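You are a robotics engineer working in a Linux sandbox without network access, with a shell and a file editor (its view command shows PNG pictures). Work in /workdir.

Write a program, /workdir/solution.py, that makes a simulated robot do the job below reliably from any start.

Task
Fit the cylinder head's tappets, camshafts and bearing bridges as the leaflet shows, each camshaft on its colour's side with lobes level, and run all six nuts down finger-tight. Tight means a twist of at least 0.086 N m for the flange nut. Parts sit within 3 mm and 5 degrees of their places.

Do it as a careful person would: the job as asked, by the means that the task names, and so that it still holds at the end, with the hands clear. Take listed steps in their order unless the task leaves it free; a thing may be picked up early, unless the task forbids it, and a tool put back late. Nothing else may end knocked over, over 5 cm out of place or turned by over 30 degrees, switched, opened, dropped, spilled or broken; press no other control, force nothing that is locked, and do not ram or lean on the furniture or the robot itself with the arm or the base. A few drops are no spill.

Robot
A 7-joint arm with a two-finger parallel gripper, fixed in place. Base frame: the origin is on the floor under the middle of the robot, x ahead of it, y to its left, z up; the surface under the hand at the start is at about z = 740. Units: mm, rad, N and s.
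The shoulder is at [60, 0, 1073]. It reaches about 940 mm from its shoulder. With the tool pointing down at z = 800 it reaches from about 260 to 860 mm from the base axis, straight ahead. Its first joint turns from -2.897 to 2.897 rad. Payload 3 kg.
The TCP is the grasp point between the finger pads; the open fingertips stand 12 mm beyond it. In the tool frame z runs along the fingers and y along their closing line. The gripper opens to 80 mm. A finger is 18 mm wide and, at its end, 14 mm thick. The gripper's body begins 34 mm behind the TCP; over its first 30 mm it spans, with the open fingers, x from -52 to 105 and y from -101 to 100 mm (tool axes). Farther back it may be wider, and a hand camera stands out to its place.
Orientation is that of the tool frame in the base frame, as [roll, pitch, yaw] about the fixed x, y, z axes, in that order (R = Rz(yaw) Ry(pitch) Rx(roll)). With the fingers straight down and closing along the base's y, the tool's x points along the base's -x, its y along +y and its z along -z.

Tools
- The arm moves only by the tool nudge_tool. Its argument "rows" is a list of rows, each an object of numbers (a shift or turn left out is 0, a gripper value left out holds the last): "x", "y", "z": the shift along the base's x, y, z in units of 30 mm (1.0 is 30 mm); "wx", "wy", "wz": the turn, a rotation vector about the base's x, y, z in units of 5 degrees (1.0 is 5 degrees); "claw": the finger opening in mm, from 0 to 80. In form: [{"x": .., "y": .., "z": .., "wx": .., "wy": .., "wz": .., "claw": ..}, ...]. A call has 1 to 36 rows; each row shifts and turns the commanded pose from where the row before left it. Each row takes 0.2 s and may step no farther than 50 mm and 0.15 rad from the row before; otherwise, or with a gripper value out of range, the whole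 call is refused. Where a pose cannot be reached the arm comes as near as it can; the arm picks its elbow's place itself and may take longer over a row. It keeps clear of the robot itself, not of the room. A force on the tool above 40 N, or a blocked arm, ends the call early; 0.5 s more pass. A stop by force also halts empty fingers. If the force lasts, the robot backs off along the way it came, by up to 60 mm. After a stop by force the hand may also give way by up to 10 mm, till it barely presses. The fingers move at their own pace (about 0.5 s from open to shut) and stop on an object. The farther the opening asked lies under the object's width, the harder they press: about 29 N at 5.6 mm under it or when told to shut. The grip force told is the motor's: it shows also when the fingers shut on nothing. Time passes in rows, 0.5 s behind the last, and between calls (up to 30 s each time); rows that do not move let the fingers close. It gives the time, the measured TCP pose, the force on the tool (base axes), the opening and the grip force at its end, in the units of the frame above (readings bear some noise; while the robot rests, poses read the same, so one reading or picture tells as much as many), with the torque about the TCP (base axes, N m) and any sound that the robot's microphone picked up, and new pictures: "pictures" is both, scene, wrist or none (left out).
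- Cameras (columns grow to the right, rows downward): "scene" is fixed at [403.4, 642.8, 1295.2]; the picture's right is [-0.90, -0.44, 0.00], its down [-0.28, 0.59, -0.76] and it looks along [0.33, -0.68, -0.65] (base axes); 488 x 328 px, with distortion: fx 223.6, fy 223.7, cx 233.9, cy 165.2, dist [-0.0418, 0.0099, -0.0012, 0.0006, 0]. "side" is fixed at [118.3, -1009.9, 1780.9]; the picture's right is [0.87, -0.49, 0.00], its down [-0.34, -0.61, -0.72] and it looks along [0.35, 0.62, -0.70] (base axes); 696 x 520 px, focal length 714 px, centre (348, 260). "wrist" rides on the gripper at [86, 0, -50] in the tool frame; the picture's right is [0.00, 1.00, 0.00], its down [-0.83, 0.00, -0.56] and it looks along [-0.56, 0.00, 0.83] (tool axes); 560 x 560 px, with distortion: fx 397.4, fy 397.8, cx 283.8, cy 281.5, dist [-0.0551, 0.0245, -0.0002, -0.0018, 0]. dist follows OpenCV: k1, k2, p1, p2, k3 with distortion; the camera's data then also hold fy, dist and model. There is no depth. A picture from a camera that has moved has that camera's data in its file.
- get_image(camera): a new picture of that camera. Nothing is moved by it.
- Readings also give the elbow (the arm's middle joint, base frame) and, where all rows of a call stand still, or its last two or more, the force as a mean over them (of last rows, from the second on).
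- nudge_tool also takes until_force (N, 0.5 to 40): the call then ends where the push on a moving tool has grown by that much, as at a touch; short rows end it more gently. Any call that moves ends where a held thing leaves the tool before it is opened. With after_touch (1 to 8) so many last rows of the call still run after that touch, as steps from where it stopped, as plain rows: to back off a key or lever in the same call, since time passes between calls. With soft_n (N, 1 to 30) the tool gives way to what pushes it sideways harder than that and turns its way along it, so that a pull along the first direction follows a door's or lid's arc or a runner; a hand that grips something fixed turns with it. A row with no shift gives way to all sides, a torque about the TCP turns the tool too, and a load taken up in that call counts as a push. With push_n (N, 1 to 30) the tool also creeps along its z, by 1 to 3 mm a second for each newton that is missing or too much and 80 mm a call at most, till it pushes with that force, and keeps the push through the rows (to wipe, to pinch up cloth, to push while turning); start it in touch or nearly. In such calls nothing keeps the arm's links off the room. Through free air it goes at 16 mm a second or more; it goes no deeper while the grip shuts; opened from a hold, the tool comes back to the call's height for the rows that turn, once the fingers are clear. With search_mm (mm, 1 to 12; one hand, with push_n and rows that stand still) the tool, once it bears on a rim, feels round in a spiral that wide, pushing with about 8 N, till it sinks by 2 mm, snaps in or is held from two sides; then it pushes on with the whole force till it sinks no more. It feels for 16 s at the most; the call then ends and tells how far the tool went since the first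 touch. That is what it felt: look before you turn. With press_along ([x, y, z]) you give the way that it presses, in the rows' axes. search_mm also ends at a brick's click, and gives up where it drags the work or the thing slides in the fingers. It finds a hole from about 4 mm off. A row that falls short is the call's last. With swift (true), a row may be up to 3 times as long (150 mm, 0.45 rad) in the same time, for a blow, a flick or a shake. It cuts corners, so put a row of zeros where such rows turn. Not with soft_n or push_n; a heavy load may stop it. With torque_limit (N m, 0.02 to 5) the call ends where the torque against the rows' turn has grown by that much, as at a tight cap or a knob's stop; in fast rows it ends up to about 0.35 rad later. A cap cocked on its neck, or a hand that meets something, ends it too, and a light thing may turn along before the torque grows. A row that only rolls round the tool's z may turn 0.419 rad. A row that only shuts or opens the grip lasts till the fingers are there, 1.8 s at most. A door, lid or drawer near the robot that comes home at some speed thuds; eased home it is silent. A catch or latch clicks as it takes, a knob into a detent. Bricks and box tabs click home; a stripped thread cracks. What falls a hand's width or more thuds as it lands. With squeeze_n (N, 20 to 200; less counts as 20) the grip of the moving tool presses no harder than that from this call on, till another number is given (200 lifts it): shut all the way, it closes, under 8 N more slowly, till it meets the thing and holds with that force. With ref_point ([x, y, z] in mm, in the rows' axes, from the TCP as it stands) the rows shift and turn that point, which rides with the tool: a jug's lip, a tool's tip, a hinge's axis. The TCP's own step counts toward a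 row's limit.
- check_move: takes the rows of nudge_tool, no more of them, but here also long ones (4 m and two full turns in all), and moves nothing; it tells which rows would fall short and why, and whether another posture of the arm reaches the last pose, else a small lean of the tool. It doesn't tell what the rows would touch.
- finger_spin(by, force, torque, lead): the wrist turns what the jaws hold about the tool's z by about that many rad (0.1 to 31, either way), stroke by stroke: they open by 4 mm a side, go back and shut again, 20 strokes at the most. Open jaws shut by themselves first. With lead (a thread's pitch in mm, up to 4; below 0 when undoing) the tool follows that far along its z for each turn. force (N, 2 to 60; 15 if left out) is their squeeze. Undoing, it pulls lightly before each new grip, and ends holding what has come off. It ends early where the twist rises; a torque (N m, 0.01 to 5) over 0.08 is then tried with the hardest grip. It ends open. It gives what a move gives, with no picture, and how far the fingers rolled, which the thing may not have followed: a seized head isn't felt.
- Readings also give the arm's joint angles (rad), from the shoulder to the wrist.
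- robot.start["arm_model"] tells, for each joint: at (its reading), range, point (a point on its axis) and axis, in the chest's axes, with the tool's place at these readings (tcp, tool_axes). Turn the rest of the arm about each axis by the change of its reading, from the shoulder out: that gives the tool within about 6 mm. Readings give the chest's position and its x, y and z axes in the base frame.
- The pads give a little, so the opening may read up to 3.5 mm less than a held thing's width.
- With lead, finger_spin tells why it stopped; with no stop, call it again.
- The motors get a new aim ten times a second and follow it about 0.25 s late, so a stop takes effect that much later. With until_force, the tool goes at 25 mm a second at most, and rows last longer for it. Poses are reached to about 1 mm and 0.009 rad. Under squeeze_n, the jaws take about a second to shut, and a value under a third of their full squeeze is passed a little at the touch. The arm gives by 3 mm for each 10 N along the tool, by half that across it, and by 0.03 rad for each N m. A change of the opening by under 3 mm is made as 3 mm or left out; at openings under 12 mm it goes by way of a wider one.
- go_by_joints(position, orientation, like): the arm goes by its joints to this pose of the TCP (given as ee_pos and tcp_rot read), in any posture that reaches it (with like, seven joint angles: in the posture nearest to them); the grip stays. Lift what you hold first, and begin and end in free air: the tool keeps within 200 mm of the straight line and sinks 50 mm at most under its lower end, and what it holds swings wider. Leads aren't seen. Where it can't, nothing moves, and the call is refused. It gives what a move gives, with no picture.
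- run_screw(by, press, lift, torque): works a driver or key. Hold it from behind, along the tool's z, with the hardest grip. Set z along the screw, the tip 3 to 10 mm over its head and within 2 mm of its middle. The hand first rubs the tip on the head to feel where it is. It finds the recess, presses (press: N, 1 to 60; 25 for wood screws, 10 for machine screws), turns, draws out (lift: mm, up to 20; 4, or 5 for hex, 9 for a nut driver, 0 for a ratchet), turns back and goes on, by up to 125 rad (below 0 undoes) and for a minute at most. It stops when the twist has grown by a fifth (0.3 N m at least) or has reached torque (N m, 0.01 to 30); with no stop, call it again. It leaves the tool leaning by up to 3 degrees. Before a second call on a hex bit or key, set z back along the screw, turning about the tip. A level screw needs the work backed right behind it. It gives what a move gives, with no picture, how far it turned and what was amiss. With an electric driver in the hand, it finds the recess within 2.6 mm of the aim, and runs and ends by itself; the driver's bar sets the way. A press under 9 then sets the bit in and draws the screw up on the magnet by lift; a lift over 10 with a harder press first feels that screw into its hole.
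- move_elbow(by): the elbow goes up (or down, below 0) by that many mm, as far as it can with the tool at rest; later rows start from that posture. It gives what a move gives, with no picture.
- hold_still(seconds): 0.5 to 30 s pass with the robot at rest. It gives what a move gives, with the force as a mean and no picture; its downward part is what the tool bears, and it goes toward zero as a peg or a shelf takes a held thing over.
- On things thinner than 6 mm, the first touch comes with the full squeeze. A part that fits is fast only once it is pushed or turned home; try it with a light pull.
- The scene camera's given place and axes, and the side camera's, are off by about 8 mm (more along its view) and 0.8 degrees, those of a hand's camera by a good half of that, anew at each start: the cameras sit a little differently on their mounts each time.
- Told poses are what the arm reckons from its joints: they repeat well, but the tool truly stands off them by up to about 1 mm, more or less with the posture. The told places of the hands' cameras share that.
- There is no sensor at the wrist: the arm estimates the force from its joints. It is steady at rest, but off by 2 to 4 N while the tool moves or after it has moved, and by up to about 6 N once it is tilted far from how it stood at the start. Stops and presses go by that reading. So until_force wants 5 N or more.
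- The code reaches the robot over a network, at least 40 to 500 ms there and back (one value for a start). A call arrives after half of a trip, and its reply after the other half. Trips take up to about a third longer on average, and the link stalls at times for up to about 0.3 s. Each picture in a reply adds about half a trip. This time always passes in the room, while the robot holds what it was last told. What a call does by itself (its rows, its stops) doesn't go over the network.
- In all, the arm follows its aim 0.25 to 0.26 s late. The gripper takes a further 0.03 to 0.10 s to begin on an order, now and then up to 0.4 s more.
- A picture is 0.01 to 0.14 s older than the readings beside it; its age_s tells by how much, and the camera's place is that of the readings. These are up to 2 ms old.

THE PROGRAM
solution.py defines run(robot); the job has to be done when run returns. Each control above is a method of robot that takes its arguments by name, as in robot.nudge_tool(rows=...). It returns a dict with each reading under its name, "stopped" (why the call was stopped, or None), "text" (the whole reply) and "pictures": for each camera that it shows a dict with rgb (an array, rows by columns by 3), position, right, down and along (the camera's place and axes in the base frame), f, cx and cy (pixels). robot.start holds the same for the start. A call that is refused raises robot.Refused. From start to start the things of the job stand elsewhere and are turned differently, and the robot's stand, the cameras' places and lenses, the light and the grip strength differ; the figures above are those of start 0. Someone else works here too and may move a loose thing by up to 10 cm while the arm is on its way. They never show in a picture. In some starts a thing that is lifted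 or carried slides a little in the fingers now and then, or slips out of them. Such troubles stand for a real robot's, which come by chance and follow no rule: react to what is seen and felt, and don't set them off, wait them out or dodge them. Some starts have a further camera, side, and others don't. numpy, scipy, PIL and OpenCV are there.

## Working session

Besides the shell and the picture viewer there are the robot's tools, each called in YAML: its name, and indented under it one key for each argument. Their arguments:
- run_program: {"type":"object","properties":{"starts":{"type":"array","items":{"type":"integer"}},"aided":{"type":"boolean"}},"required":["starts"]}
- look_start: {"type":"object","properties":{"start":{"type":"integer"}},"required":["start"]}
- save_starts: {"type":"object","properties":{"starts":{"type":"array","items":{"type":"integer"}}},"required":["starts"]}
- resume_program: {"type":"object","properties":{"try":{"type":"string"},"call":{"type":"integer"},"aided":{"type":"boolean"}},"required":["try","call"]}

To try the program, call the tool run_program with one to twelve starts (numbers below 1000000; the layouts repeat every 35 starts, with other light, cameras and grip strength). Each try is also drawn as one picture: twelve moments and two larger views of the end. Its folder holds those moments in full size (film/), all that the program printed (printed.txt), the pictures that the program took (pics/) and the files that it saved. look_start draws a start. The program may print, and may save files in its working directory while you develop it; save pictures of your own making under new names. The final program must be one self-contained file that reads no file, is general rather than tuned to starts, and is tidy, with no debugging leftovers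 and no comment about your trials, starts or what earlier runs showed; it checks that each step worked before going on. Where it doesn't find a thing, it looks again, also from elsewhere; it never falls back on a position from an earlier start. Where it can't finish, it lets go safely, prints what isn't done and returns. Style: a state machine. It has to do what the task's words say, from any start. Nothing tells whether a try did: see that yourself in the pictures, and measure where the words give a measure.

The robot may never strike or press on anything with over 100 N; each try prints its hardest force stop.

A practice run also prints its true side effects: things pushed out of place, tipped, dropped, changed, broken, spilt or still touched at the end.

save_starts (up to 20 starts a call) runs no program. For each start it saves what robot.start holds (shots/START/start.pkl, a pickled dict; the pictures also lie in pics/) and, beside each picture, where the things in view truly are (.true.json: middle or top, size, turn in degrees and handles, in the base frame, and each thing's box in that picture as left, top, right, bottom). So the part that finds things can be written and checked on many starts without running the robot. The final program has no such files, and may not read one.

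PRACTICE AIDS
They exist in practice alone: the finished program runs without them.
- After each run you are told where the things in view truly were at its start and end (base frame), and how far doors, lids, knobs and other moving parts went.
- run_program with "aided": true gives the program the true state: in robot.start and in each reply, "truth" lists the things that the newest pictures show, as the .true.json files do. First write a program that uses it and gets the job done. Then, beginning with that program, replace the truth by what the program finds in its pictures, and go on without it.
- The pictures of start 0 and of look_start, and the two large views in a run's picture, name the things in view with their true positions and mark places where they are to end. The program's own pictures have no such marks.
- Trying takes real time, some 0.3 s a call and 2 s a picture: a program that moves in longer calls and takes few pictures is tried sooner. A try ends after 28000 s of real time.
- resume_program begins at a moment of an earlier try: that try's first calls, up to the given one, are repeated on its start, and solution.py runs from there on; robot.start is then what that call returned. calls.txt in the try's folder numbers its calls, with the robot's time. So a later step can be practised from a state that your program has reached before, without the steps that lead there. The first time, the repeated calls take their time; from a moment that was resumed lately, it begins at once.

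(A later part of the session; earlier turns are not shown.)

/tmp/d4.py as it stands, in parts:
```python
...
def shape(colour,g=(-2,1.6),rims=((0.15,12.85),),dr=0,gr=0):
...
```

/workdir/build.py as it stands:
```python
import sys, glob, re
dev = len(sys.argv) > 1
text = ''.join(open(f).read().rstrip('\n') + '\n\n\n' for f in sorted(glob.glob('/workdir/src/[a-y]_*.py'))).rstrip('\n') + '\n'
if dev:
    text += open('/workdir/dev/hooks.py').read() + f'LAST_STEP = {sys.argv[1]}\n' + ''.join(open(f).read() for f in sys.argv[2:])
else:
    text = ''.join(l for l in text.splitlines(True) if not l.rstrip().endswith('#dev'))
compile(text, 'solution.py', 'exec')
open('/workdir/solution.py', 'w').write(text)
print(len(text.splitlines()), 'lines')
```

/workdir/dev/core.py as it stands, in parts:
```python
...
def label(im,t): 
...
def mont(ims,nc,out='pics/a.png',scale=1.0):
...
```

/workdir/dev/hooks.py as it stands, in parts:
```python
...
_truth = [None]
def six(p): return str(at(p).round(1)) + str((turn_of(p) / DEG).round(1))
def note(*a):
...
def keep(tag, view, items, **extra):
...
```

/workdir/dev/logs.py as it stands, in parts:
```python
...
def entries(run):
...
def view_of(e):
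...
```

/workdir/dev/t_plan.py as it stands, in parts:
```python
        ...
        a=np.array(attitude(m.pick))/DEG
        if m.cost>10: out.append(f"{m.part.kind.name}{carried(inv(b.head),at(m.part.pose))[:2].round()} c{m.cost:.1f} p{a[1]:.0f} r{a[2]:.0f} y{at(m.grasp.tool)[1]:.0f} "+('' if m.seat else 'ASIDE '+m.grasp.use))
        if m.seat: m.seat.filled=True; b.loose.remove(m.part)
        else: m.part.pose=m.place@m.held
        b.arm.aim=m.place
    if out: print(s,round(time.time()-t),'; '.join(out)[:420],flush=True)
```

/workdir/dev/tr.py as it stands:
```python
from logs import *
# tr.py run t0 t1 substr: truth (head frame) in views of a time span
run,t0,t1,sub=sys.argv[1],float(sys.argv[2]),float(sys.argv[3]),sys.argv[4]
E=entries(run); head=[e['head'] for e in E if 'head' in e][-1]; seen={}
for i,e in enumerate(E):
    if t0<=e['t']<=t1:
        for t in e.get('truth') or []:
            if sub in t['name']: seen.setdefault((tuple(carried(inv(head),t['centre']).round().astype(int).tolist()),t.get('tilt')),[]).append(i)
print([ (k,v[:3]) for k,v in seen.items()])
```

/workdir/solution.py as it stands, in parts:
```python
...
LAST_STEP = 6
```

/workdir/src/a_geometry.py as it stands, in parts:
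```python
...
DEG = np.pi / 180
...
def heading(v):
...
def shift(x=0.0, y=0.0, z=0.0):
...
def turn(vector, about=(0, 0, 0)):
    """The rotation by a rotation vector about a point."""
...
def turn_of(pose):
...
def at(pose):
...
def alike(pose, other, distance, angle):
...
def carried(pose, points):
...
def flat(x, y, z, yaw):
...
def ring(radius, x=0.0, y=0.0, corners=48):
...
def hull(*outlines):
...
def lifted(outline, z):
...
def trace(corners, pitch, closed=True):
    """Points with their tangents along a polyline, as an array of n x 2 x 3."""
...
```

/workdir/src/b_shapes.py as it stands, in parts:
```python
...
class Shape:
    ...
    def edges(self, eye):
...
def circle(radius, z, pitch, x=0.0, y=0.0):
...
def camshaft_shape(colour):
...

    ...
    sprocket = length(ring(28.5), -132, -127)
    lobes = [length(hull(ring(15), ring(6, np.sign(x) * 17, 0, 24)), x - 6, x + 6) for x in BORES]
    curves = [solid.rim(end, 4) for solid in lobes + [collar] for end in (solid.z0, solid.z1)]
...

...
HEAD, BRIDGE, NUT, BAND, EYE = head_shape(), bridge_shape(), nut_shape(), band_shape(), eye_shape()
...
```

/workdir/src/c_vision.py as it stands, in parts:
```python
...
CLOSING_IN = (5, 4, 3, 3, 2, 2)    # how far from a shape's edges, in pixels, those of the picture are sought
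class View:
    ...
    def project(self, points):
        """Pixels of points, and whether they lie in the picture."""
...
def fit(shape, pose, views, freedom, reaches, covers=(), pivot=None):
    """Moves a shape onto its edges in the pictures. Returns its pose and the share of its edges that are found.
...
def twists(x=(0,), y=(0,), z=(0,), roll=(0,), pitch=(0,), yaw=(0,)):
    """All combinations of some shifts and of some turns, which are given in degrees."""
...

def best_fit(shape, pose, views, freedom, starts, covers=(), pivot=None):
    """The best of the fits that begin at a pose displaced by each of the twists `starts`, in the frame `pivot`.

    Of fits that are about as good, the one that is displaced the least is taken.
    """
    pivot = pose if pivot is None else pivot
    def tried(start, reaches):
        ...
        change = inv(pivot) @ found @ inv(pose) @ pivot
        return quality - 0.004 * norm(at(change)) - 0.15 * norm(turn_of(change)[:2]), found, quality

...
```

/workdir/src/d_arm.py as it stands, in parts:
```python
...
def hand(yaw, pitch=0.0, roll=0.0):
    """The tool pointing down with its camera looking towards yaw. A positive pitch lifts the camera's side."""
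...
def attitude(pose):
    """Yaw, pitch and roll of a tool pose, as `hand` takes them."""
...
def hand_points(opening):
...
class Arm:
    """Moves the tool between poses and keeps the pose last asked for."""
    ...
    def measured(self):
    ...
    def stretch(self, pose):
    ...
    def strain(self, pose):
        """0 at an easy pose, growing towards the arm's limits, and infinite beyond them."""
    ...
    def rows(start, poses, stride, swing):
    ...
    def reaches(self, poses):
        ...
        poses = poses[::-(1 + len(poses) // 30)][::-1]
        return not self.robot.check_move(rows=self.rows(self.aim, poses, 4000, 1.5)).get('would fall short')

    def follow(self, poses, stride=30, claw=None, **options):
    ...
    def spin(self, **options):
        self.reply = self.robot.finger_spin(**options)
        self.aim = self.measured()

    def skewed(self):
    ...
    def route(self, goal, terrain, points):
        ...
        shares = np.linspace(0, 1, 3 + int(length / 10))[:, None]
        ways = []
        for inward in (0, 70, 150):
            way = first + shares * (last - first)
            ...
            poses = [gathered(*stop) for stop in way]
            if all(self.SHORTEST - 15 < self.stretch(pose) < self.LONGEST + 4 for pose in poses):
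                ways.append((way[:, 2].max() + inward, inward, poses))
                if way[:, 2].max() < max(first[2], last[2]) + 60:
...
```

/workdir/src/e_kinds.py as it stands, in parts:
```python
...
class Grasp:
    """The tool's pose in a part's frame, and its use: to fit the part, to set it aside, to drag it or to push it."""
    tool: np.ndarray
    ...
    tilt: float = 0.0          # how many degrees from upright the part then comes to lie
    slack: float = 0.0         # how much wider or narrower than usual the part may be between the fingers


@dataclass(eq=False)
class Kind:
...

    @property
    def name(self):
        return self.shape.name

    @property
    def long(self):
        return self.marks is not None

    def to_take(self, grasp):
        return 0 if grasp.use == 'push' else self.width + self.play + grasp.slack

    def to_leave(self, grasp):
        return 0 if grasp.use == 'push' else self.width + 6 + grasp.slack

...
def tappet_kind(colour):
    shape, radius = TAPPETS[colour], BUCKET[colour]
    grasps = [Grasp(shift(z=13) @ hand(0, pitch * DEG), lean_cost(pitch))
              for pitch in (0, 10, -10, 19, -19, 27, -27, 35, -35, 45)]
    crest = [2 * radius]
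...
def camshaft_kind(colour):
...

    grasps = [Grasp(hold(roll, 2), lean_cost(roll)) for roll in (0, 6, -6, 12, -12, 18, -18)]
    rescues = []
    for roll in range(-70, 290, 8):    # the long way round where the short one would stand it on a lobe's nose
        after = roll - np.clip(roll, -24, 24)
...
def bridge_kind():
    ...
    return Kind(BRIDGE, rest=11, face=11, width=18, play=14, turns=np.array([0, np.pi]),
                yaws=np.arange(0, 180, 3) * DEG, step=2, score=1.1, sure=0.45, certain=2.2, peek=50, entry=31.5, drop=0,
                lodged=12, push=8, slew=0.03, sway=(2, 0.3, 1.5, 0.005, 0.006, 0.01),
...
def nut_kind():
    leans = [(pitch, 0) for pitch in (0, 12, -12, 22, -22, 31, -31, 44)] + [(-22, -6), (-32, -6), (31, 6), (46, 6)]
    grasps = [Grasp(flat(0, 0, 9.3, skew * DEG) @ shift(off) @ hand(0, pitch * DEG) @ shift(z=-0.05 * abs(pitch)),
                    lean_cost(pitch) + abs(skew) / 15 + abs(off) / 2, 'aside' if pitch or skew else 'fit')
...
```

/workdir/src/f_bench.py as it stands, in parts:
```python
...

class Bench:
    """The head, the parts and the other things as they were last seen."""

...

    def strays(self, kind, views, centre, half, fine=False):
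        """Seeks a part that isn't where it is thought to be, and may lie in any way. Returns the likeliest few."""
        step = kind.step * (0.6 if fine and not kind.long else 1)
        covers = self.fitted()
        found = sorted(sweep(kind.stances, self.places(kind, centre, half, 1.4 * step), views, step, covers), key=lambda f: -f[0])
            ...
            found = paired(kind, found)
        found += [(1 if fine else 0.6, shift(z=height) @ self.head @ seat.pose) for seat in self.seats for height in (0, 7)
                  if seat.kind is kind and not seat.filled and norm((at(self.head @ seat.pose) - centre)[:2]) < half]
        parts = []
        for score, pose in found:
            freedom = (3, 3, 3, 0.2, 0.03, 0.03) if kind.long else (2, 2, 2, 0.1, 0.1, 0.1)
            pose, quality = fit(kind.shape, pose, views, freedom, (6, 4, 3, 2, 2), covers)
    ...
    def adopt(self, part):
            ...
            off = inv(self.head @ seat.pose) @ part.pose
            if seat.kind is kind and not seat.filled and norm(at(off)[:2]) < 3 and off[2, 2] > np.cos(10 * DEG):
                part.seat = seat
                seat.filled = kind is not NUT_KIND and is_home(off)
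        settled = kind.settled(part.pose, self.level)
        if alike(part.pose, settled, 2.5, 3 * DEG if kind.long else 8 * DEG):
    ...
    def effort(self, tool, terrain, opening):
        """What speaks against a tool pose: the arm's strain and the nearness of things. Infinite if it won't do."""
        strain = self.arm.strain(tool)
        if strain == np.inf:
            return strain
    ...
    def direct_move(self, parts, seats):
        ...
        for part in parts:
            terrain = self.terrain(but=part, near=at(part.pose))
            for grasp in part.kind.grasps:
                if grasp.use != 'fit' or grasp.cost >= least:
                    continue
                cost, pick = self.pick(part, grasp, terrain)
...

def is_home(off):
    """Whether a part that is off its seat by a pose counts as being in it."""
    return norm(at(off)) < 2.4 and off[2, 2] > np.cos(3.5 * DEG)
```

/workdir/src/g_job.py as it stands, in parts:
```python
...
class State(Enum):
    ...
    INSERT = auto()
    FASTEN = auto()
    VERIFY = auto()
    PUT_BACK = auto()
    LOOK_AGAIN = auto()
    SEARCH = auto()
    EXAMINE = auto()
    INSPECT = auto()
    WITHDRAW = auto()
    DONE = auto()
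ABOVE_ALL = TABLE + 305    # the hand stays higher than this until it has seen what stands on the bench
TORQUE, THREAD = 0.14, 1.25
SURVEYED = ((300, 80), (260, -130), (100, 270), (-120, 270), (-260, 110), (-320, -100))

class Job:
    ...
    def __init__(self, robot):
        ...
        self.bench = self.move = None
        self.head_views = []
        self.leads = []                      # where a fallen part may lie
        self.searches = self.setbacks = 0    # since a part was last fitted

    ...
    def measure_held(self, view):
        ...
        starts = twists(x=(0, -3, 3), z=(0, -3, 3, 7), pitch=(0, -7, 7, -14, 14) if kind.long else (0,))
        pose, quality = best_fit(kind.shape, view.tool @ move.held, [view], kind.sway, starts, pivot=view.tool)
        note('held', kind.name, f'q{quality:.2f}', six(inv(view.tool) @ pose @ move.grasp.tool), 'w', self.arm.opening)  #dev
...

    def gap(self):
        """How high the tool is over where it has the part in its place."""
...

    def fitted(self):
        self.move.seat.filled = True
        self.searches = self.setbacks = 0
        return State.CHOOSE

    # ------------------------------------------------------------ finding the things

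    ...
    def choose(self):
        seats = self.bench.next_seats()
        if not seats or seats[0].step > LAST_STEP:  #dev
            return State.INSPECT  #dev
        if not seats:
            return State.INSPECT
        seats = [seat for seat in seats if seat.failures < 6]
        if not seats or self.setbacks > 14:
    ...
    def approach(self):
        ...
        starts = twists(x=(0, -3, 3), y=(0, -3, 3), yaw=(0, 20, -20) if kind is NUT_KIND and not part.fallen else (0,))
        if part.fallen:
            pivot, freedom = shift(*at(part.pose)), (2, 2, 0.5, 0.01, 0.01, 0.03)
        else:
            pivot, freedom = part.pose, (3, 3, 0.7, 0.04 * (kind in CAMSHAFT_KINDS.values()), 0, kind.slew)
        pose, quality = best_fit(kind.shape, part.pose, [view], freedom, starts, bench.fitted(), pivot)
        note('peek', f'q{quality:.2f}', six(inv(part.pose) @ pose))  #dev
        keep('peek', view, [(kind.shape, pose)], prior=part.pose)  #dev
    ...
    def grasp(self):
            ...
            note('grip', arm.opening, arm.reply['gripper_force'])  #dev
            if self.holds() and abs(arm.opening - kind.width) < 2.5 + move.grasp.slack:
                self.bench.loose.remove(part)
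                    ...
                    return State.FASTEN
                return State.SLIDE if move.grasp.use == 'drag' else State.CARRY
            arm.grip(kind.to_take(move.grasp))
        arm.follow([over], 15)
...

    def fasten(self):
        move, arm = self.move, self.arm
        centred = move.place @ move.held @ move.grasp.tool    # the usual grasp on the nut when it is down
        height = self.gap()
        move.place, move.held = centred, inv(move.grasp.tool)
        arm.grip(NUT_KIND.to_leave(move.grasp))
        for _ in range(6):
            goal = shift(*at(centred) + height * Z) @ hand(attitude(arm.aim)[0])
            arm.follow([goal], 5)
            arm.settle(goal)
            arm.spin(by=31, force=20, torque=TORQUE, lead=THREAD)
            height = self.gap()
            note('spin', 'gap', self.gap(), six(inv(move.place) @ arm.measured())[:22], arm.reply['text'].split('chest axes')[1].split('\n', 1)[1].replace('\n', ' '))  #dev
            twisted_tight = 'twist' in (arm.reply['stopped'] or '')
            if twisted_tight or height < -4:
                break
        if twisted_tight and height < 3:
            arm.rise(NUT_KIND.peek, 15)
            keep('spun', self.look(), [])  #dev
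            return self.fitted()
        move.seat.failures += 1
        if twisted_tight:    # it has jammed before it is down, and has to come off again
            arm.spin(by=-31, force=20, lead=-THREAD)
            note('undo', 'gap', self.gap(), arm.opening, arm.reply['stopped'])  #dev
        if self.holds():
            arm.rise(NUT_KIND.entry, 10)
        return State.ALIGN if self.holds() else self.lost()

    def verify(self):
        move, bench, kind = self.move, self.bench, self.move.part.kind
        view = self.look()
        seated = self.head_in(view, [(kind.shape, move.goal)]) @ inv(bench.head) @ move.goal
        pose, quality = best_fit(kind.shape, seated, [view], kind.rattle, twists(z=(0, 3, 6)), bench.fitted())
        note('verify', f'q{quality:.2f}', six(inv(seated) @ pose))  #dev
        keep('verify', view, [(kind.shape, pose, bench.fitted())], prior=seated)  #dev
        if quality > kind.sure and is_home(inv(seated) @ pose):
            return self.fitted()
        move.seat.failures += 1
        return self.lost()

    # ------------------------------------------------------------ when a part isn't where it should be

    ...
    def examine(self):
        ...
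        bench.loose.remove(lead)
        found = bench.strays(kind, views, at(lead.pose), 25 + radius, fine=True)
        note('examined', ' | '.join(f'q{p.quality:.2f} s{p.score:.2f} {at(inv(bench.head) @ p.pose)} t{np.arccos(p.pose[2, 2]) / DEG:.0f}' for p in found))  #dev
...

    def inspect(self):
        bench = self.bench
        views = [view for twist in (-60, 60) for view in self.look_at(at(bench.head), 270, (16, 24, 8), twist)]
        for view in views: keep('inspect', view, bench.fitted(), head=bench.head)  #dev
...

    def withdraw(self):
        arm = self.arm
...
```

View /workdir/pics/a.png

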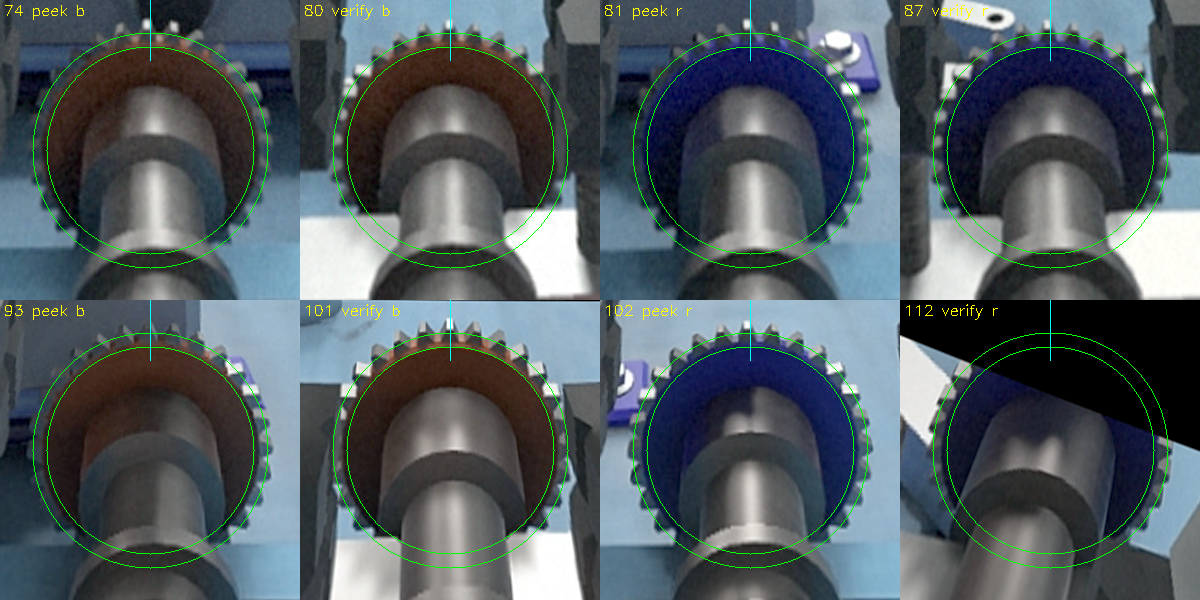

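```bash
cd /workdir && cat > dev/t_lobe.py <<'E'
from logs import *
import glob
def face(v,p,x,half=27,n=432):
    g=np.linspace(-half,half,n); P=np.stack(np.broadcast_arrays(x,g[None,:],-g[:,None]),-1).astype(float)
    px=v.project(carried(p,P))[0].astype(np.float32)
    return cv2.remap(v.tones.mean(-1),px,None,cv2.INTER_CUBIC)
acc={-25:[], -63:[], 37:[]}
for run in sorted(glob.glob('runs/014*')):
    E=[e for e in entries(run[5:]) if isinstance(e,dict)]
    for e in E:
        n=e['items'][0][0] if e['items'] else ''
        if e['tag']=='peek' and 'camshaft' in n and e['items'][0][1][2,3]<790:
            v=view_of(e); p=e['items'][0][1]
            p=flat(*at(p),heading(p[:,0]))
            for x in acc:
                f=face(v,p,x); gy,gx=np.gradient(cv2.GaussianBlur(f,(0,0),1.5)); acc[x].append(np.minimum(np.hypot(gx,gy),3))
ims=[]
o=hull(ring(15),ring(6,-17,0,24))
for x in acc:
    m=np.mean(acc[x],0); im=cv2.cvtColor((255*np.clip(m/2.5,0,1)).astype(np.uint8),cv2.COLOR_GRAY2BGR)
    for y,z in trace(lifted(o*[-np.sign(x),1] if x>0 else o,0),1.5)[:,0,:2]: cv2.circle(im,(int(round(215.5+y*8*(1))),int(round(215.5-z*8))),1,(0,255,0),-1)
    ims.append(label(im,f'{x} n{len(acc[x])}'))
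mont(ims,3)
E
python3 dev/t_lobe.py
```

```text
(no output)
```

View /workdir/pics/a.png

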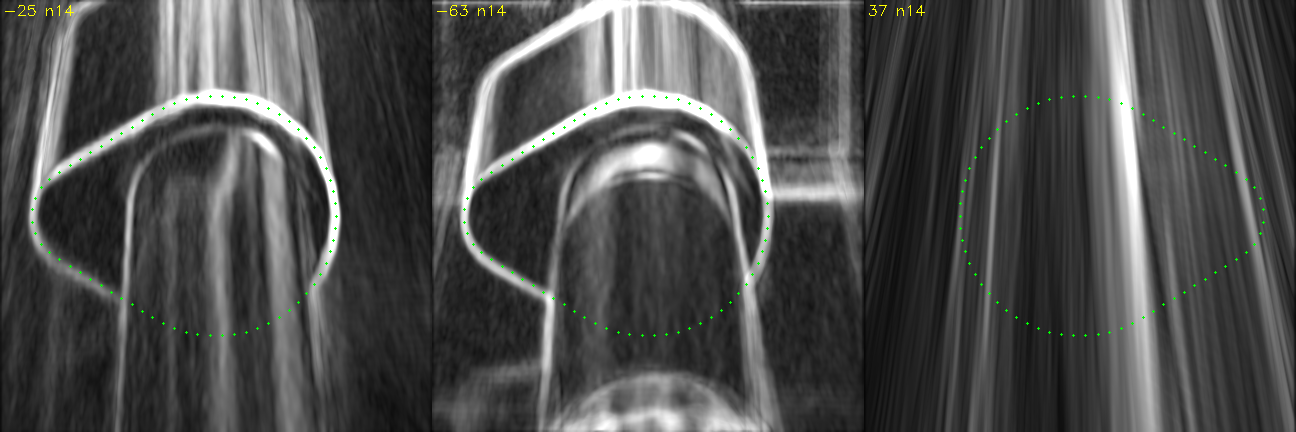

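```bash
cd /workdir && cat >> dev/t_lobe.py <<'E'
for x in (-25,-63):
    m=np.mean(acc[x],0); T=trace(lifted(o,0),3.0); out=[]
    for (y,z,_),(ty,tz,_) in T:
        n=np.array([tz,-ty]); s=np.linspace(-1.5,1.5,61)
        pr=ndimage.map_coordinates(m,[215.5-(z+s*n[1])*8,215.5+(y+s*n[0])*8],order=1); pr=np.maximum(pr-0.6*pr.max(),0)
        if z>-10: out.append(f'({y:.0f},{z:.0f}){(pr@s)/pr.sum():+.2f}')
    print(x,' '.join(out))
E
python3 dev/t_lobe.py
```

```text
-25 (-23,-2)-0.04 (-21,-4)+0.32 (-19,-6)+0.64 (-16,-8)+0.40 (-14,-9)+0.48 (11,-10)+1.01 (13,-7)+0.12 (14,-5)+0.01 (15,-2)-0.11 (15,2)-0.11 (14,5)-0.10 (13,7)+0.02 (11,10)-0.09 (9,12)-0.28 (6,14)-0.06 (3,15)-0.13 (0,15)-0.15 (-3,15)-0.09 (-6,14)-0.08 (-8,12)-0.04 (-11,11)-0.13 (-14,9)+0.05 (-16,8)+0.21 (-19,6)+0.25 (-21,4)+1.06 (-23,2)-0.03
-63 (-23,-2)+0.04 (-21,-4)+0.28 (-19,-6)+0.60 (-16,-8)+0.54 (-14,-9)+0.41 (11,-10)+1.25 (13,-7)-0.53 (14,-5)-0.04 (15,-2)-0.05 (15,2)+0.13 (14,5)+0.32 (13,7)+0.92 (11,10)-0.11 (9,12)-0.33 (6,14)-0.20 (3,15)-0.17 (0,15)-0.24 (-3,15)-0.06 (-6,14)-0.17 (-8,12)-0.08 (-11,11)-0.03 (-14,9)+0.05 (-16,8)+0.17 (-19,6)+0.26 (-21,4)+1.07 (-23,2)+0.02
```

```bash
cd /workdir && sed -i 's/ring(6, np.sign(x) \* 17, 0, 24)/ring(7, np.sign(x) * 16, 0, 24)/' src/b_shapes.py && cat dev/core.py | head -12 && python3 build.py 6 && python3 dev/t_cr.py 014_start355 014_start377 014_start381 014_start358 014_start363
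```

```text
import glob as _g, os as _o
_d=_o.path.dirname(_o.path.abspath(__file__))+'/../src/'
for _f in sorted(_g.glob(_d+'[a-y]_*.py')): exec(compile(open(_f).read(),_f,'exec'))
import pickle, time, json, sys
np.set_printoptions(precision=2,suppress=True,linewidth=200)
def overlay(view,items,s=1.0,gamma=1.0,rot=True):
    im=cv2.resize(np.ascontiguousarray(view.rgb[...,::-1]),None,fx=s,fy=s,interpolation=cv2.INTER_CUBIC)
    if gamma!=1: im=(255*(im/255.)**gamma).astype(np.uint8)
    for it in items:
        shape,pose=it[:2]; covers=it[2] if len(it)>2 else ()
        e=traced_in(pose,shape.edges(carried(inv(pose),at(view.camera))))[:,0]; e=e[view.shows(e,covers)]
        for p in view.project(e)[0]: cv2.circle(im,tuple(int(v) for v in np.round(((p+.5)*s-.5)*16)),12,(0,255,0),-1,cv2.LINE_AA,4)
1948 lines
355 blue 456vbl:-1.8 504vre:-7.7 617vre:-7.6 648vbr:-7.6 676vbr:-7.1 704vbr:-6.7 887s:-7.4 1057s:-7.5 1216s:-8.1 1387s:-6.9 1562s:-7.3 1757s:-6.2 1764ihe:-6.6 1764ihe:-6.5
355 red - 504vre:11.6 617vre:-1.5 648vbr:-1.0 676vbr:-1.0 704vbr:-1.7 887s:-1.5 1057s:-0.7 1216s:-2.0 - 1562s:-1.0 - 1764ihe:-1.3 1764ihe:-1.7
377 blue 370vbl:-2.3 398vre:-1.0 435vbr:-0.2 463vbr:-0.1 538vbr:-0.1 705s:0.4 1140s:0.5 - 1471s:-1.6 1642s:-0.1 1952s:-1.6 1960ihe:-0.3 1960ihe:1.5
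377 red - 398vre:-1.0 435vbr:1.2 463vbr:-4.1 538vbr:-4.5 705s:-4.9 - 1308s:-5.1 1471s:-2.5 - - 1960ihe:-3.4 1960ihe:-4.6
381 blue 396vbl:-0.8 426vre:-2.5 456vbr:-0.2 486vbr:-2.4 515vbr:0.6 690s:-3.6 866s:0.2 - 1260s:-1.4 1455s:-1.0 - 1646ihe:3.5 1646ihe:-1.1
381 red - 426vre:-1.5 456vbr:-0.3 486vbr:1.5 515vbr:-0.5 690s:-0.5 866s:-0.6 1058s:-0.5 - 1455s:-0.4 1638s:-0.0 1646ihe:0.5 1646ihe:-2.6
358 blue 383vbl:-1.0 412vre:-1.9 441vbr:-1.1 470vbr:-0.2 515vbr:-0.1 686s:-0.6 855s:0.0 - 1181s:-1.4 1354s:2.0 1546s:0.1 1556ihe:1.8 1556ihe:1.0
358 red - 412vre:-0.8 441vbr:-0.5 470vbr:1.1 515vbr:-0.7 686s:-0.6 - 1020s:-1.6 - - 1546s:-0.3 1556ihe:0.4 1556ihe:-0.6
363 blue 313vbl:-1.5 345vre:-2.3 374vbr:-0.7 401vbr:-0.6 432vbr:0.5 602s:-0.8 - 934s:0.4 1106s:-1.0 - 1628s:-0.7 1635ihe:2.7 1635ihe:0.2
363 red - 345vre:-1.8 374vbr:-0.8 401vbr:0.0 432vbr:-1.5 602s:-1.4 774s:-0.6 - 1106s:-0.4 - - 1635ihe:-1.6 1635ihe:-1.7
```

```bash
cd /workdir && cat > dev/t_nv.py <<'E'
from logs import *
import glob
# VERIFY of nuts on the 'spun' pictures
for run in sys.argv[1:]:
    E=[e for e in entries(run) if isinstance(e,dict)]
    head=[e['head'] for e in E if 'head' in e][-1]
    seats=leaflet_seats(); out=[]
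    for e in E:
        if e['tag']!='spun': continue
        v=view_of(e); k=NUT_KIND
        seat=min((s for s in seats if s.step==6),key=lambda s:norm((at(head@s.pose)-at(v.tool))[:2]))
        cov=[(s.kind.shape,head@s.pose) for s in seats if s.step in(4,5)]
        h,q=fit(HEAD,head,[v],(1,1,0.7,0,0,0.002),CLOSING_IN,cov+[(NUT,head@seat.pose)])
        if not(q>0.3 and alike(h,head,3.5,0.02)): h=head
        p0=h@seat.pose
        p,q2=best_fit(NUT,p0,[v],k.rattle,twists(z=(0,3,6),yaw=(0,20,-20)),[(HEAD,head)]+cov)
        out.append(f"h{q:.2f} q{q2:.2f}{at(inv(p0)@p).round(1)}")
    print(run[-3:],' '.join(out).replace('  ',' ').replace('[ ','['))
E
python3 dev/t_nv.py 014_start{355,358,363,369,373,377,381} 013_start{178,250,70}
```

```text
355 h0.71 q0.98[-0.  0.1 0.1] h0.56 q0.97[-0.1 -0.  0.3] h0.64 q0.78[-0.3 0.  0. ] h0.43 q0.91[-0.1 -0.1 0.3] h0.28 q0.95[-0.2 0.5 0.3] h0.19 q0.94[-0.2 0.1 0.4]
358 h0.66 q0.89[0.1 0.2 -0.1] h0.40 q0.94[0.1 0.2 -0.2] h0.42 q0.91[-0.  0.1 0.3] h0.32 q0.84[0.8 -0.2 0.6] h0.22 q0.95[0.2 0.2 -0.2] h0.31 q0.87[0.  0.1 -0.3]
363 h0.62 q0.92[-0.  0.2 -0. ] h0.43 q0.90[-0.  0.2 0.3] h0.45 q0.79[-0.1 0.1 0.1] h0.74 q0.89[-0.1 0.3 -0.1] h0.19 q0.82[-0.5 0.4 -1.4] h0.35 q0.84[-0.3 0.2 -0.3]
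369 h0.62 q0.91[-0.1 0.2 -0.1] h0.55 q0.96[-0.2 -0.1 0. ] h0.37 q0.95[0. 0. 0.1] h0.58 q0.89[-0. -0. 0.]
373 h0.62 q0.91[-0. 0. 0.] h0.57 q0.97[-0.1 0.1 0. ]
377 h0.60 q0.88[-0.1 0.2 -0.4] h0.44 q0.85[0.5 0.4 -0.4] h0.42 q0.72[-0.  0.3 -0.1] h0.59 q0.81[0.1 0.3 -0.5] h0.25 q0.92[0.7 0.4 -0.7] h0.23 q0.67[0.3 0.1 -0.6]
381 h0.54 q0.79[-0.1 0. -0.3] h0.48 q0.67[0.4 -0.2 -0.5] h0.41 q0.76[-0.1 0.2 -0.1] h0.46 q0.77[-0.1 -0.3 0. ] h0.21 q0.85[-0.1 -0.4 -0.6] h0.19 q0.83[-0.2 -0.2 -1.3]
178 
250 
t70 
```

```bash
cd /workdir && rm -rf old/src_014 && cp -r src old/src_014 && python3 - <<'E'
def sub(f,a,b,n=1):
    s=open(f).read(); assert s.count(a)==n,(f,a,s.count(a)); open(f,'w').write(s.replace(a,b))
K,B,J,A,V='src/e_kinds.py','src/f_bench.py','src/g_job.py','src/d_arm.py','src/c_vision.py'
# ---- kinds
sub(K,'''    """The tool's pose in a part's frame, and its use: to fit the part, to set it aside, to drag it or to push it."""''',
 '''    """The tool's pose in a part's frame, and its use: 'fit', set 'aside', 'drag', 'push', or 'roll' in its seat."""''')
sub(K,'''    slack: float = 0.0         # how much wider or narrower than usual the part may be between the fingers
''','''    slack: float = 0.0         # how much wider or narrower than usual the part may be between the fingers
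    bulge: float = 0.0         # how much wider than usual it is sure to be
''')
sub(K,"self.width + self.play + grasp.slack","self.width + grasp.bulge + self.play + grasp.slack")
sub(K,"self.width + 6 + grasp.slack","self.width + grasp.bulge + 6 + grasp.slack")
sub(K,'''    def to_take(self, grasp):''','''    @property
    def rolls_in_seat(self):
        return any(grasp.use == 'roll' for grasp in self.grasps)

    def is_in(self, off, distance, degrees):
        """Whether a part that is off its seat by a pose is within a distance and an angle of it, a roll apart."""
        axis = 0 if self.rolls_in_seat else 2
        return norm(at(off)) < distance and off[axis, axis] > np.cos(degrees * DEG) and off[2, 2] > np.cos(25 * DEG)

    def to_take(self, grasp):''')
sub(K,'''    grasps = [Grasp(shift(z=13) @ hand(0, pitch * DEG), lean_cost(pitch))
''','''    grasps = [Grasp(shift(z=13) @ hand(0, pitch * DEG), lean_cost(pitch), 'fit' if abs(pitch) < 20 else 'aside')
''')
sub(K,'''    grasps = [Grasp(hold(roll, 2), lean_cost(roll)) for roll in (0, 6, -6, 12, -12, 18, -18)]
    rescues = []
''','''    grasps, rescues = [], []
    for roll in (0, 6, -6, 12, -12, 18, -18):    # it hangs in balance across the second lobe, and may tip if held by the shaft
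        bulge = 16 * np.cos(roll * DEG) - 0.0
        grasps += [Grasp(hold(roll, 2, -31) @ shift(y=(bulge - 8) / 2), lean_cost(roll), bulge=bulge),
                   Grasp(hold(roll, 2), lean_cost(roll) + 6), Grasp(hold(roll, 2), lean_cost(roll), 'roll')]
'''.replace(' - 0.0',''))
sub(K,"peek=50, entry=31.5, drop=0,","peek=50, entry=31.5, drop=2,")
sub(K,"flat(0, 0, 9.3, skew * DEG)","flat(0, 0, 10.3, skew * DEG)")
# ---- arm
sub(A,'''        ways = []
        for inward in (0, 70, 150):''','''        least, ways = min(self.SHORTEST - 10, self.stretch(self.aim) - 3, self.stretch(goal) - 3), []
        for inward in (0, 70, 150, -70):''')
sub(A,'''self.SHORTEST - 15 < self.stretch(pose) < self.LONGEST + 4 for pose in poses):
                ways.append((way[:, 2].max() + inward, inward, poses))''','''least < self.stretch(pose) < self.LONGEST + 4 for pose in poses):
                ways.append((way[:, 2].max() + abs(inward), inward, poses))''')
# ---- vision
sub(V,"quality - 0.004 * norm(at(change)) - 0.15","quality - reluctance * norm(at(change)) - 0.15")
sub(V,"def best_fit(shape, pose, views, freedom, starts, covers=(), pivot=None):","def best_fit(shape, pose, views, freedom, starts, covers=(), pivot=None, reluctance=0.004):")
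sub(V,"    Of fits that are about as good, the one that is displaced the least is taken.\n","    Each mm of displacement counts against a fit as much as the share `reluctance` of its edges.\n")
# ---- bench
sub(B,'''    def strays(self, kind, views, centre, half, fine=False):
        """Seeks a part that isn't where it is thought to be, and may lie in any way. Returns the likeliest few."""
        step = kind.step * (0.6 if fine and not kind.long else 1)
''','''    def strays(self, kind, views, centre, half, lead=None):
        """Seeks a part that isn't where it is thought to be, and may lie in any way. Returns the likeliest few.

        `lead` is a pose that has been seen from afar, and that the pictures now show from close by.
        """
        if not views:
            return []
        fine = lead is not None
        step = kind.step * (0.6 if fine and not kind.long else 1)
''')
sub(B,'''        found += [(1 if fine else 0.6, shift(z=height) @ self.head @ seat.pose) for seat in self.seats for height in (0, 7)
                  if seat.kind is kind and not seat.filled and norm((at(self.head @ seat.pose) - centre)[:2]) < half]
''','''        found += [(1 if fine else 0.6, shift(z=height) @ self.head @ seat.pose)
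                  for seat in self.seats for height in np.arange(0, kind.entry, 4)
                  if seat.kind is kind and not seat.filled and norm((at(self.head @ seat.pose) - centre)[:2]) < half]
        found += [(0.8, lead)] * fine
''')
sub(B,'''            if seat.kind is kind and not seat.filled and norm(at(off)[:2]) < 3 and off[2, 2] > np.cos(10 * DEG):
                part.seat = seat
                seat.filled = kind is not NUT_KIND and is_home(off)
''','''            if seat.kind is kind and not seat.filled and kind.is_in(shift(z=-at(off)[2]) @ off, 3.5, 10):
                part.seat = seat
                seat.filled = kind is not NUT_KIND and kind.is_in(off, *HOME)
''')
sub(B,'''            terrain = self.terrain(but=part, near=at(part.pose))
            for grasp in part.kind.grasps:
                if grasp.use != 'fit' or grasp.cost >= least:''','''            terrain = self.terrain(but=part, near=at(part.pose))
            use = 'roll' if part.seat and part.kind.rolls_in_seat and not part.fallen else 'fit'
            for grasp in part.kind.grasps:
                if grasp.use != use or grasp.cost >= least:''')
s=open(B).read(); i=s.index('\n\ndef is_home'); open(B,'w').write(s[:i].rstrip('\n')+'\n')
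sub(B,'''class Bench:
''','''HOME = 2.4, 3.5    # a part within so many mm and degrees of its seat counts as being in it


class Bench:
''')
# ---- job
sub(J,'''    FASTEN = auto()
''','''    FASTEN = auto()
    UNDO = auto()
    LEVEL = auto()
''')
sub(J,"TORQUE, THREAD = 0.14, 1.25\n","TORQUE = 0.14              # N m, to which the nuts are run down\nTHREAD, RUN = 1.25, 7.5    # the studs' pitch, and how far a nut goes down on them\n")
sub(J,'''        self.head_views = []
''','''        self.head_views = []
        self.step = None                     # of the leaflet
''')
sub(J,"kind.sway, starts, pivot=view.tool)","kind.sway, starts, (), view.tool, 0.012)")
sub(J,'''    def gap(self):''','''    def seen_in(self, seat):
        """Looks at a seat. Returns the pose of what is in it relative to the seat, or None if that doesn't show."""
        bench, kind, view = self.bench, seat.kind, self.look()
        seated = self.head_in(view, [(kind.shape, bench.head @ seat.pose)]) @ seat.pose
        starts = twists(z=(0, 3, 6), roll=(0, -8, 8, -16, 16) if kind.rolls_in_seat else (0,),
                        yaw=(0, -20, 20) if kind is NUT_KIND else (0,))
        pose, quality = best_fit(kind.shape, seated, [view], kind.rattle, starts, bench.fitted(but=seat))
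        note('verify', kind.name, f'q{quality:.2f}', six(inv(seated) @ pose), tilts())  #dev
        keep('verify', view, [(kind.shape, pose)], prior=seated)  #dev
        return inv(seated) @ pose if quality > kind.sure else None

    def gap(self):''')
sub(J,'''    def fitted(self):
        self.move.seat.filled = True
        self.searches = self.setbacks = 0
        return State.CHOOSE

''','')
sub(J,'''        seats = self.bench.next_seats()
        if not seats or seats[0].step > LAST_STEP:  #dev
            return State.INSPECT  #dev
        if not seats:
            return State.INSPECT
''','''        seats = self.bench.next_seats()
        if not seats or seats[0].step != self.step:
            return State.INSPECT
''')
sub(J,'''        if part.fallen:
            pivot, freedom = shift(*at(part.pose)), (2, 2, 0.5, 0.01, 0.01, 0.03)
        else:
            pivot, freedom = part.pose, (3, 3, 0.7, 0.04 * (kind in CAMSHAFT_KINDS.values()), 0, kind.slew)
        pose, quality = best_fit(kind.shape, part.pose, [view], freedom, starts, bench.fitted(), pivot)
''','''        if part.fallen:
            pivot, freedom = shift(*at(part.pose)), (2, 2, 0.5, 0.01, 0.01, 0.03)
        else:
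            pivot, freedom = part.pose, (3, 3, 0.7 * (not part.measured), 0.04 * kind.rolls_in_seat, 0, kind.slew)
        pose, quality = best_fit(kind.shape, part.pose, [view], freedom, starts, bench.fitted(), pivot)
''')
sub(J,"abs(arm.opening - kind.width) < 2.5 + move.grasp.slack","abs(arm.opening - kind.width - move.grasp.bulge) < 2.5 + move.grasp.slack")
sub(J,'''                return State.SLIDE if move.grasp.use == 'drag' else State.CARRY
''','''                return {'drag': State.SLIDE, 'roll': State.LEVEL}.get(move.grasp.use, State.CARRY)
''')
s=open(J).read(); i=s.index('    def fasten(self):'); j=s.index('    # ------------------------------------------------------------ when a part')
s=s[:i]+'''    def fasten(self):
        move, arm = self.move, self.arm
        move.place, move.held = move.place @ move.held @ move.grasp.tool, inv(move.grasp.tool)
        height = np.clip(at(move.part.pose)[2] - at(move.goal)[2], 0, RUN) if move.part.seat else RUN
        move.part.seat = None
        arm.grip(NUT_KIND.to_leave(move.grasp))
        for _ in range(6):
            over_stud = shift(*at(move.place) + height * Z) @ hand(attitude(arm.aim)[0])
            arm.follow([over_stud], 5)
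            arm.settle(over_stud)
            rolled = arm.spin(by=31, force=20, torque=TORQUE, lead=THREAD)
            height = max(0, height - rolled * THREAD / (2 * np.pi))
            note('spin', f'rolled {rolled:.1f} left {height:.1f} gap', self.gap(), six(inv(move.place) @ arm.measured())[:18], arm.reply['stopped'])  #dev
            if 'twist' in (arm.reply['stopped'] or ''):
                if height > 3.5:
                    break
                arm.rise(NUT_KIND.peek, 15)
                return State.VERIFY
        return State.UNDO

    def undo(self):
        """Takes off a nut that has jammed before it was down, or that doesn't get tight."""
        move, arm = self.move, self.arm
        move.seat.failures += 1
        for _ in range(3):
            rolled = arm.spin(by=-31, force=20, lead=-THREAD)
            note('undo', rolled, 'gap', self.gap(), arm.opening, arm.reply['gripper_force'], arm.reply['stopped'])  #dev
            if self.holds():
                arm.rise(NUT_KIND.entry, 10)
                break
        return State.ALIGN if self.holds() else self.lost()

    def level(self):
        """Rolls a camshaft in its seat till its lobes are level."""
        move, arm = self.move, self.arm
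        self.measure_held(self.look())
        shaft = arm.measured() @ move.held
        roll = turn_of(inv(move.goal) @ shaft)[0]
        note('level', roll / DEG, tilts())  #dev
        arm.follow([turn(-roll * move.goal[:3, 0], at(shaft)) @ arm.aim])
        self.let_go()
        return State.VERIFY

    def verify(self):
        seat = self.move.seat
        off = self.seen_in(seat)
        if off is None or not seat.kind.is_in(off, *HOME):
            seat.failures += 1
            return self.lost()
        seat.filled = True
        self.searches = self.setbacks = 0
        return State.CHOOSE

    def inspect(self):
        """Checks after each step of the leaflet that the lobes are level, as fitting other parts may roll a camshaft."""
        bench = self.bench
        for seat in bench.seats:
            kind, seated = seat.kind, bench.head @ seat.pose
            over = (shift(z=kind.peek) @ seated @ grasp.tool for grasp in kind.grasps if grasp.use == 'roll')
            if seat.filled and any(self.travel(tool, kind.width + kind.play) for tool in over):
                off = self.seen_in(seat)
                if off is not None and abs(turn_of(off)[0]) > (2.7 + 0.4 * seat.failures) * DEG:
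                    seat.filled, seat.failures = False, seat.failures + 1
                    bench.loose.append(Part(kind, seated @ off, score=3, seat=seat))
        seats = bench.next_seats()
        if seats and seats[0].step > LAST_STEP:  #dev
            return State.WITHDRAW  #dev
        if not seats:
            return State.WITHDRAW
        self.step = seats[0].step
        return State.CHOOSE

'''+s[j:]
i=s.index('    def inspect(self):\n        bench = self.bench\n        views'); j=s.index('    def withdraw(self):')
s=s[:i]+s[j:]
open(J,'w').write(s)
sub(J,"25 + radius, fine=True)","25 + radius, lead.pose)")
sub(J,'''    SEARCH = auto()
    EXAMINE = auto()
    INSPECT = auto()
''','''    SEARCH = auto()
    EXAMINE = auto()
''')
sub(J,'''    VERIFY = auto()
''','''    VERIFY = auto()
    INSPECT = auto()
''')
sub(A,'''        self.reply = self.robot.finger_spin(**options)
        self.aim = self.measured()
''','''        """Turns what is between the fingers, stroke by stroke. Returns how far they have rolled."""
        self.reply = self.robot.finger_spin(**options)
        self.aim = self.measured()
        return self.reply['fingers rolled']
''')
s=open('dev/hooks.py').read()
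s+='''def tilts():
    return ' '.join(f"{t['name'][0]}{t['tilt']}" for t in _truth[0] or () if 'camshaft' in t['name'] and t['centre'][2] > 850)
'''
open('dev/hooks.py','w').write(s)
E
grep -n "is_home\|self.fitted()" src/g_job.py; grep -rn "fingers rolled" runs/*/printed.txt dev/*.py | head -3; grep -m2 -n "finger_spin" runs/014_start358/calls.txt | cut -c1-300; grep -n "truth" dev/x_drop2.py dev/tr.py | head
```

```text
runs/007_start13/printed.txt:22:fingers rolled: 20.769
runs/007_start13/printed.txt:36:fingers rolled: 16.668
runs/007_start13/printed.txt:61:fingers rolled: 21.293
334:334 608.4 s finger_spin
336:336 684.3 s finger_spin
dev/tr.py:2:# tr.py run t0 t1 substr: truth (head frame) in views of a time span
dev/tr.py:7:        for t in e.get('truth') or []:
```

```bash
cd /workdir && python3 - <<'E'
def sub(f,a,b,n=1):
    s=open(f).read(); assert s.count(a)==n,(f,a,s.count(a)); open(f,'w').write(s.replace(a,b))
J='src/g_job.py'
sub(J,'''        move, arm = self.move, self.arm
        move.place, move.held = move.place @ move.held @ move.grasp.tool, inv(move.grasp.tool)
        height = np.clip(at(move.part.pose)[2] - at(move.goal)[2], 0, RUN) if move.part.seat else RUN
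        move.part.seat = None
''','''        move, arm, height = self.move, self.arm, RUN
        move.place, move.held = move.place @ move.held @ move.grasp.tool, inv(move.grasp.tool)
        if move.part.seat:    # it was found on its stud
            height = np.clip(at(move.part.pose)[2] - at(move.goal)[2], 0, RUN)
            move.place, move.part.seat = shift(z=-height) @ move.pick, None
''')
sub(J,'''                arm.rise(NUT_KIND.entry, 10)
                break
''','''                move.goal = flat(*at(move.goal), heading((arm.aim @ move.held)[:, 0]))
                arm.rise(NUT_KIND.entry, 10)
                break
''')
sub('dev/t_plan.py','''        if m.seat: m.seat.filled=True; b.loose.remove(m.part)
        else: m.part.pose=m.place@m.held
        b.arm.aim=m.place
''','''        k=m.part.kind
        if 'cam' in k.name and (m.cost>3 or not m.grasp.bulge): out.append(f'CAM c{m.cost:.1f} b{m.grasp.bulge:.1f} r{a[2]:.0f}')
        ov=shift(z=k.peek)@m.pick
        if b.arm.route(ov,b.terrain(),hand_points(round(k.to_take(m.grasp)))) is None: out.append(f'NOWAY pick {k.name} {b.arm.stretch(ov):.0f}')
        lo=min(b.arm.stretch(ov),b.arm.stretch(shift(z=k.peek)@m.place))
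        if lo<215: out.append(f'low {k.name} {lo:.0f}')
        b.arm.aim=shift(z=k.peek-15)@m.pick; b.loose.remove(m.part)
        if m.grasp.use not in('drag','push') and b.arm.route(shift(z=k.entry+7 if m.seat else 20)@m.place,b.terrain(),np.r_[hand_points(round(k.width+m.grasp.bulge)),carried(m.held,k.shape.skin)]) is None: out.append(f'NOWAY place {k.name}')
        if m.seat: m.seat.filled=True
        else: m.part.pose=m.place@m.held; b.loose.append(m.part)
        b.arm.aim=shift(z=k.peek)@m.place
''')
sub('dev/t_plan.py','if m.cost>10:','if m.cost>14:')
E
python3 build.py 6 && (timeout 550 python3 dev/t_plan.py $(seq 0 17) > /tmp/p1.txt 2>&1 & timeout 550 python3 dev/t_plan.py $(seq 18 34) > /tmp/p2.txt 2>&1; wait); cut -c1-200 /tmp/p1.txt /tmp/p2.txt
```

```text
2001 lines
6 3 CAM c3.1 b15.7 r-12
12 3 CAM c3.1 b15.7 r-12
14 3 STUCK nut [array([110., -77.])]
19 5 NOWAY pick nut 211; low nut 211; NOWAY place nut
23 4 CAM c3.9 b15.2 r-18
27 3 bridge[-140.  -33.] c17.1 p-30 r0 y-100 ASIDE push
28 4 bridge[-145.  -14.] c15.9 p-30 r-0 y-100 ASIDE push
30 4 bridge[-141.  -81.] c15.4 p-22 r0 y-72 ASIDE drag; low bridge 200
```

```bash
cd /workdir && python3 - <<'E'
def sub(f,a,b,n=1):
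    s=open(f).read(); assert s.count(a)==n,(f,a,s.count(a)); open(f,'w').write(s.replace(a,b))
sub('src/f_bench.py','''        strain = self.arm.strain(tool)
        if strain == np.inf:''','''        strain = max(self.arm.strain(tool), self.arm.strain(shift(z=50) @ tool))
        if strain == np.inf:''')
E
(timeout 550 python3 dev/t_plan.py $(seq 0 17) > /tmp/p1.txt 2>&1 & timeout 550 python3 dev/t_plan.py $(seq 18 34) > /tmp/p2.txt 2>&1; wait); cut -c1-200 /tmp/p1.txt /tmp/p2.txt
```

```text
6 5 CAM c3.1 b15.7 r-12
12 5 CAM c3.1 b15.7 r-12
14 5 STUCK nut [array([110., -77.])]
19 9 nut[ 154. -136.] c15.3 p44 r0 y0 ASIDE aside
23 5 CAM c3.9 b15.2 r-18
27 5 bridge[-140.  -33.] c17.1 p-30 r0 y-100 ASIDE push
28 5 bridge[-145.  -14.] c15.9 p-30 r-0 y-100 ASIDE push
30 6 STUCK bridge [array([-141.,  -81.])]
```

```bash
cd /workdir && cat > dev/x_near.py <<'E'
def run(robot):
    arm = Arm(robot)
    arm.follow([shift(400, 250, 1000) @ hand(32 * DEG + 45 * DEG)])
    for z in (800, 850, 900):
        for pitch, tw in ((0, 0), (0, 100), (0, -100), (-22, -45), (22, 135), (-22, 0), (22, -45)):
            last = None
            for r in range(460, 150, -6):
                tool = flat(*arm.shoulder[:2], z, 32 * DEG) @ shift(r) @ hand((45 + tw) * DEG, pitch * DEG)
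                if arm.stretch(tool) > 250: continue
                way = [flat(*arm.shoulder[:2], z, 32 * DEG) @ shift(r + d) @ hand((45 + tw) * DEG, pitch * DEG) for d in (80, 40, 20, 0)]
                a = robot.check_move(rows=arm.rows(arm.aim, way, 4000, 1.5))
                if a.get('would fall short'):
                    print(z, pitch, tw, 'last ok', last, 'r', r, str(a.get('would fall short'))[:110]); break
                last = round(arm.stretch(tool))
            else: print(z, pitch, tw, 'all ok', last)
    r = robot.finger_spin(by=1.0)
    print([k for k in r], repr(r.get('fingers rolled')))
E
python3 build.py 6 dev/x_near.py
```

```text
2018 lines
```

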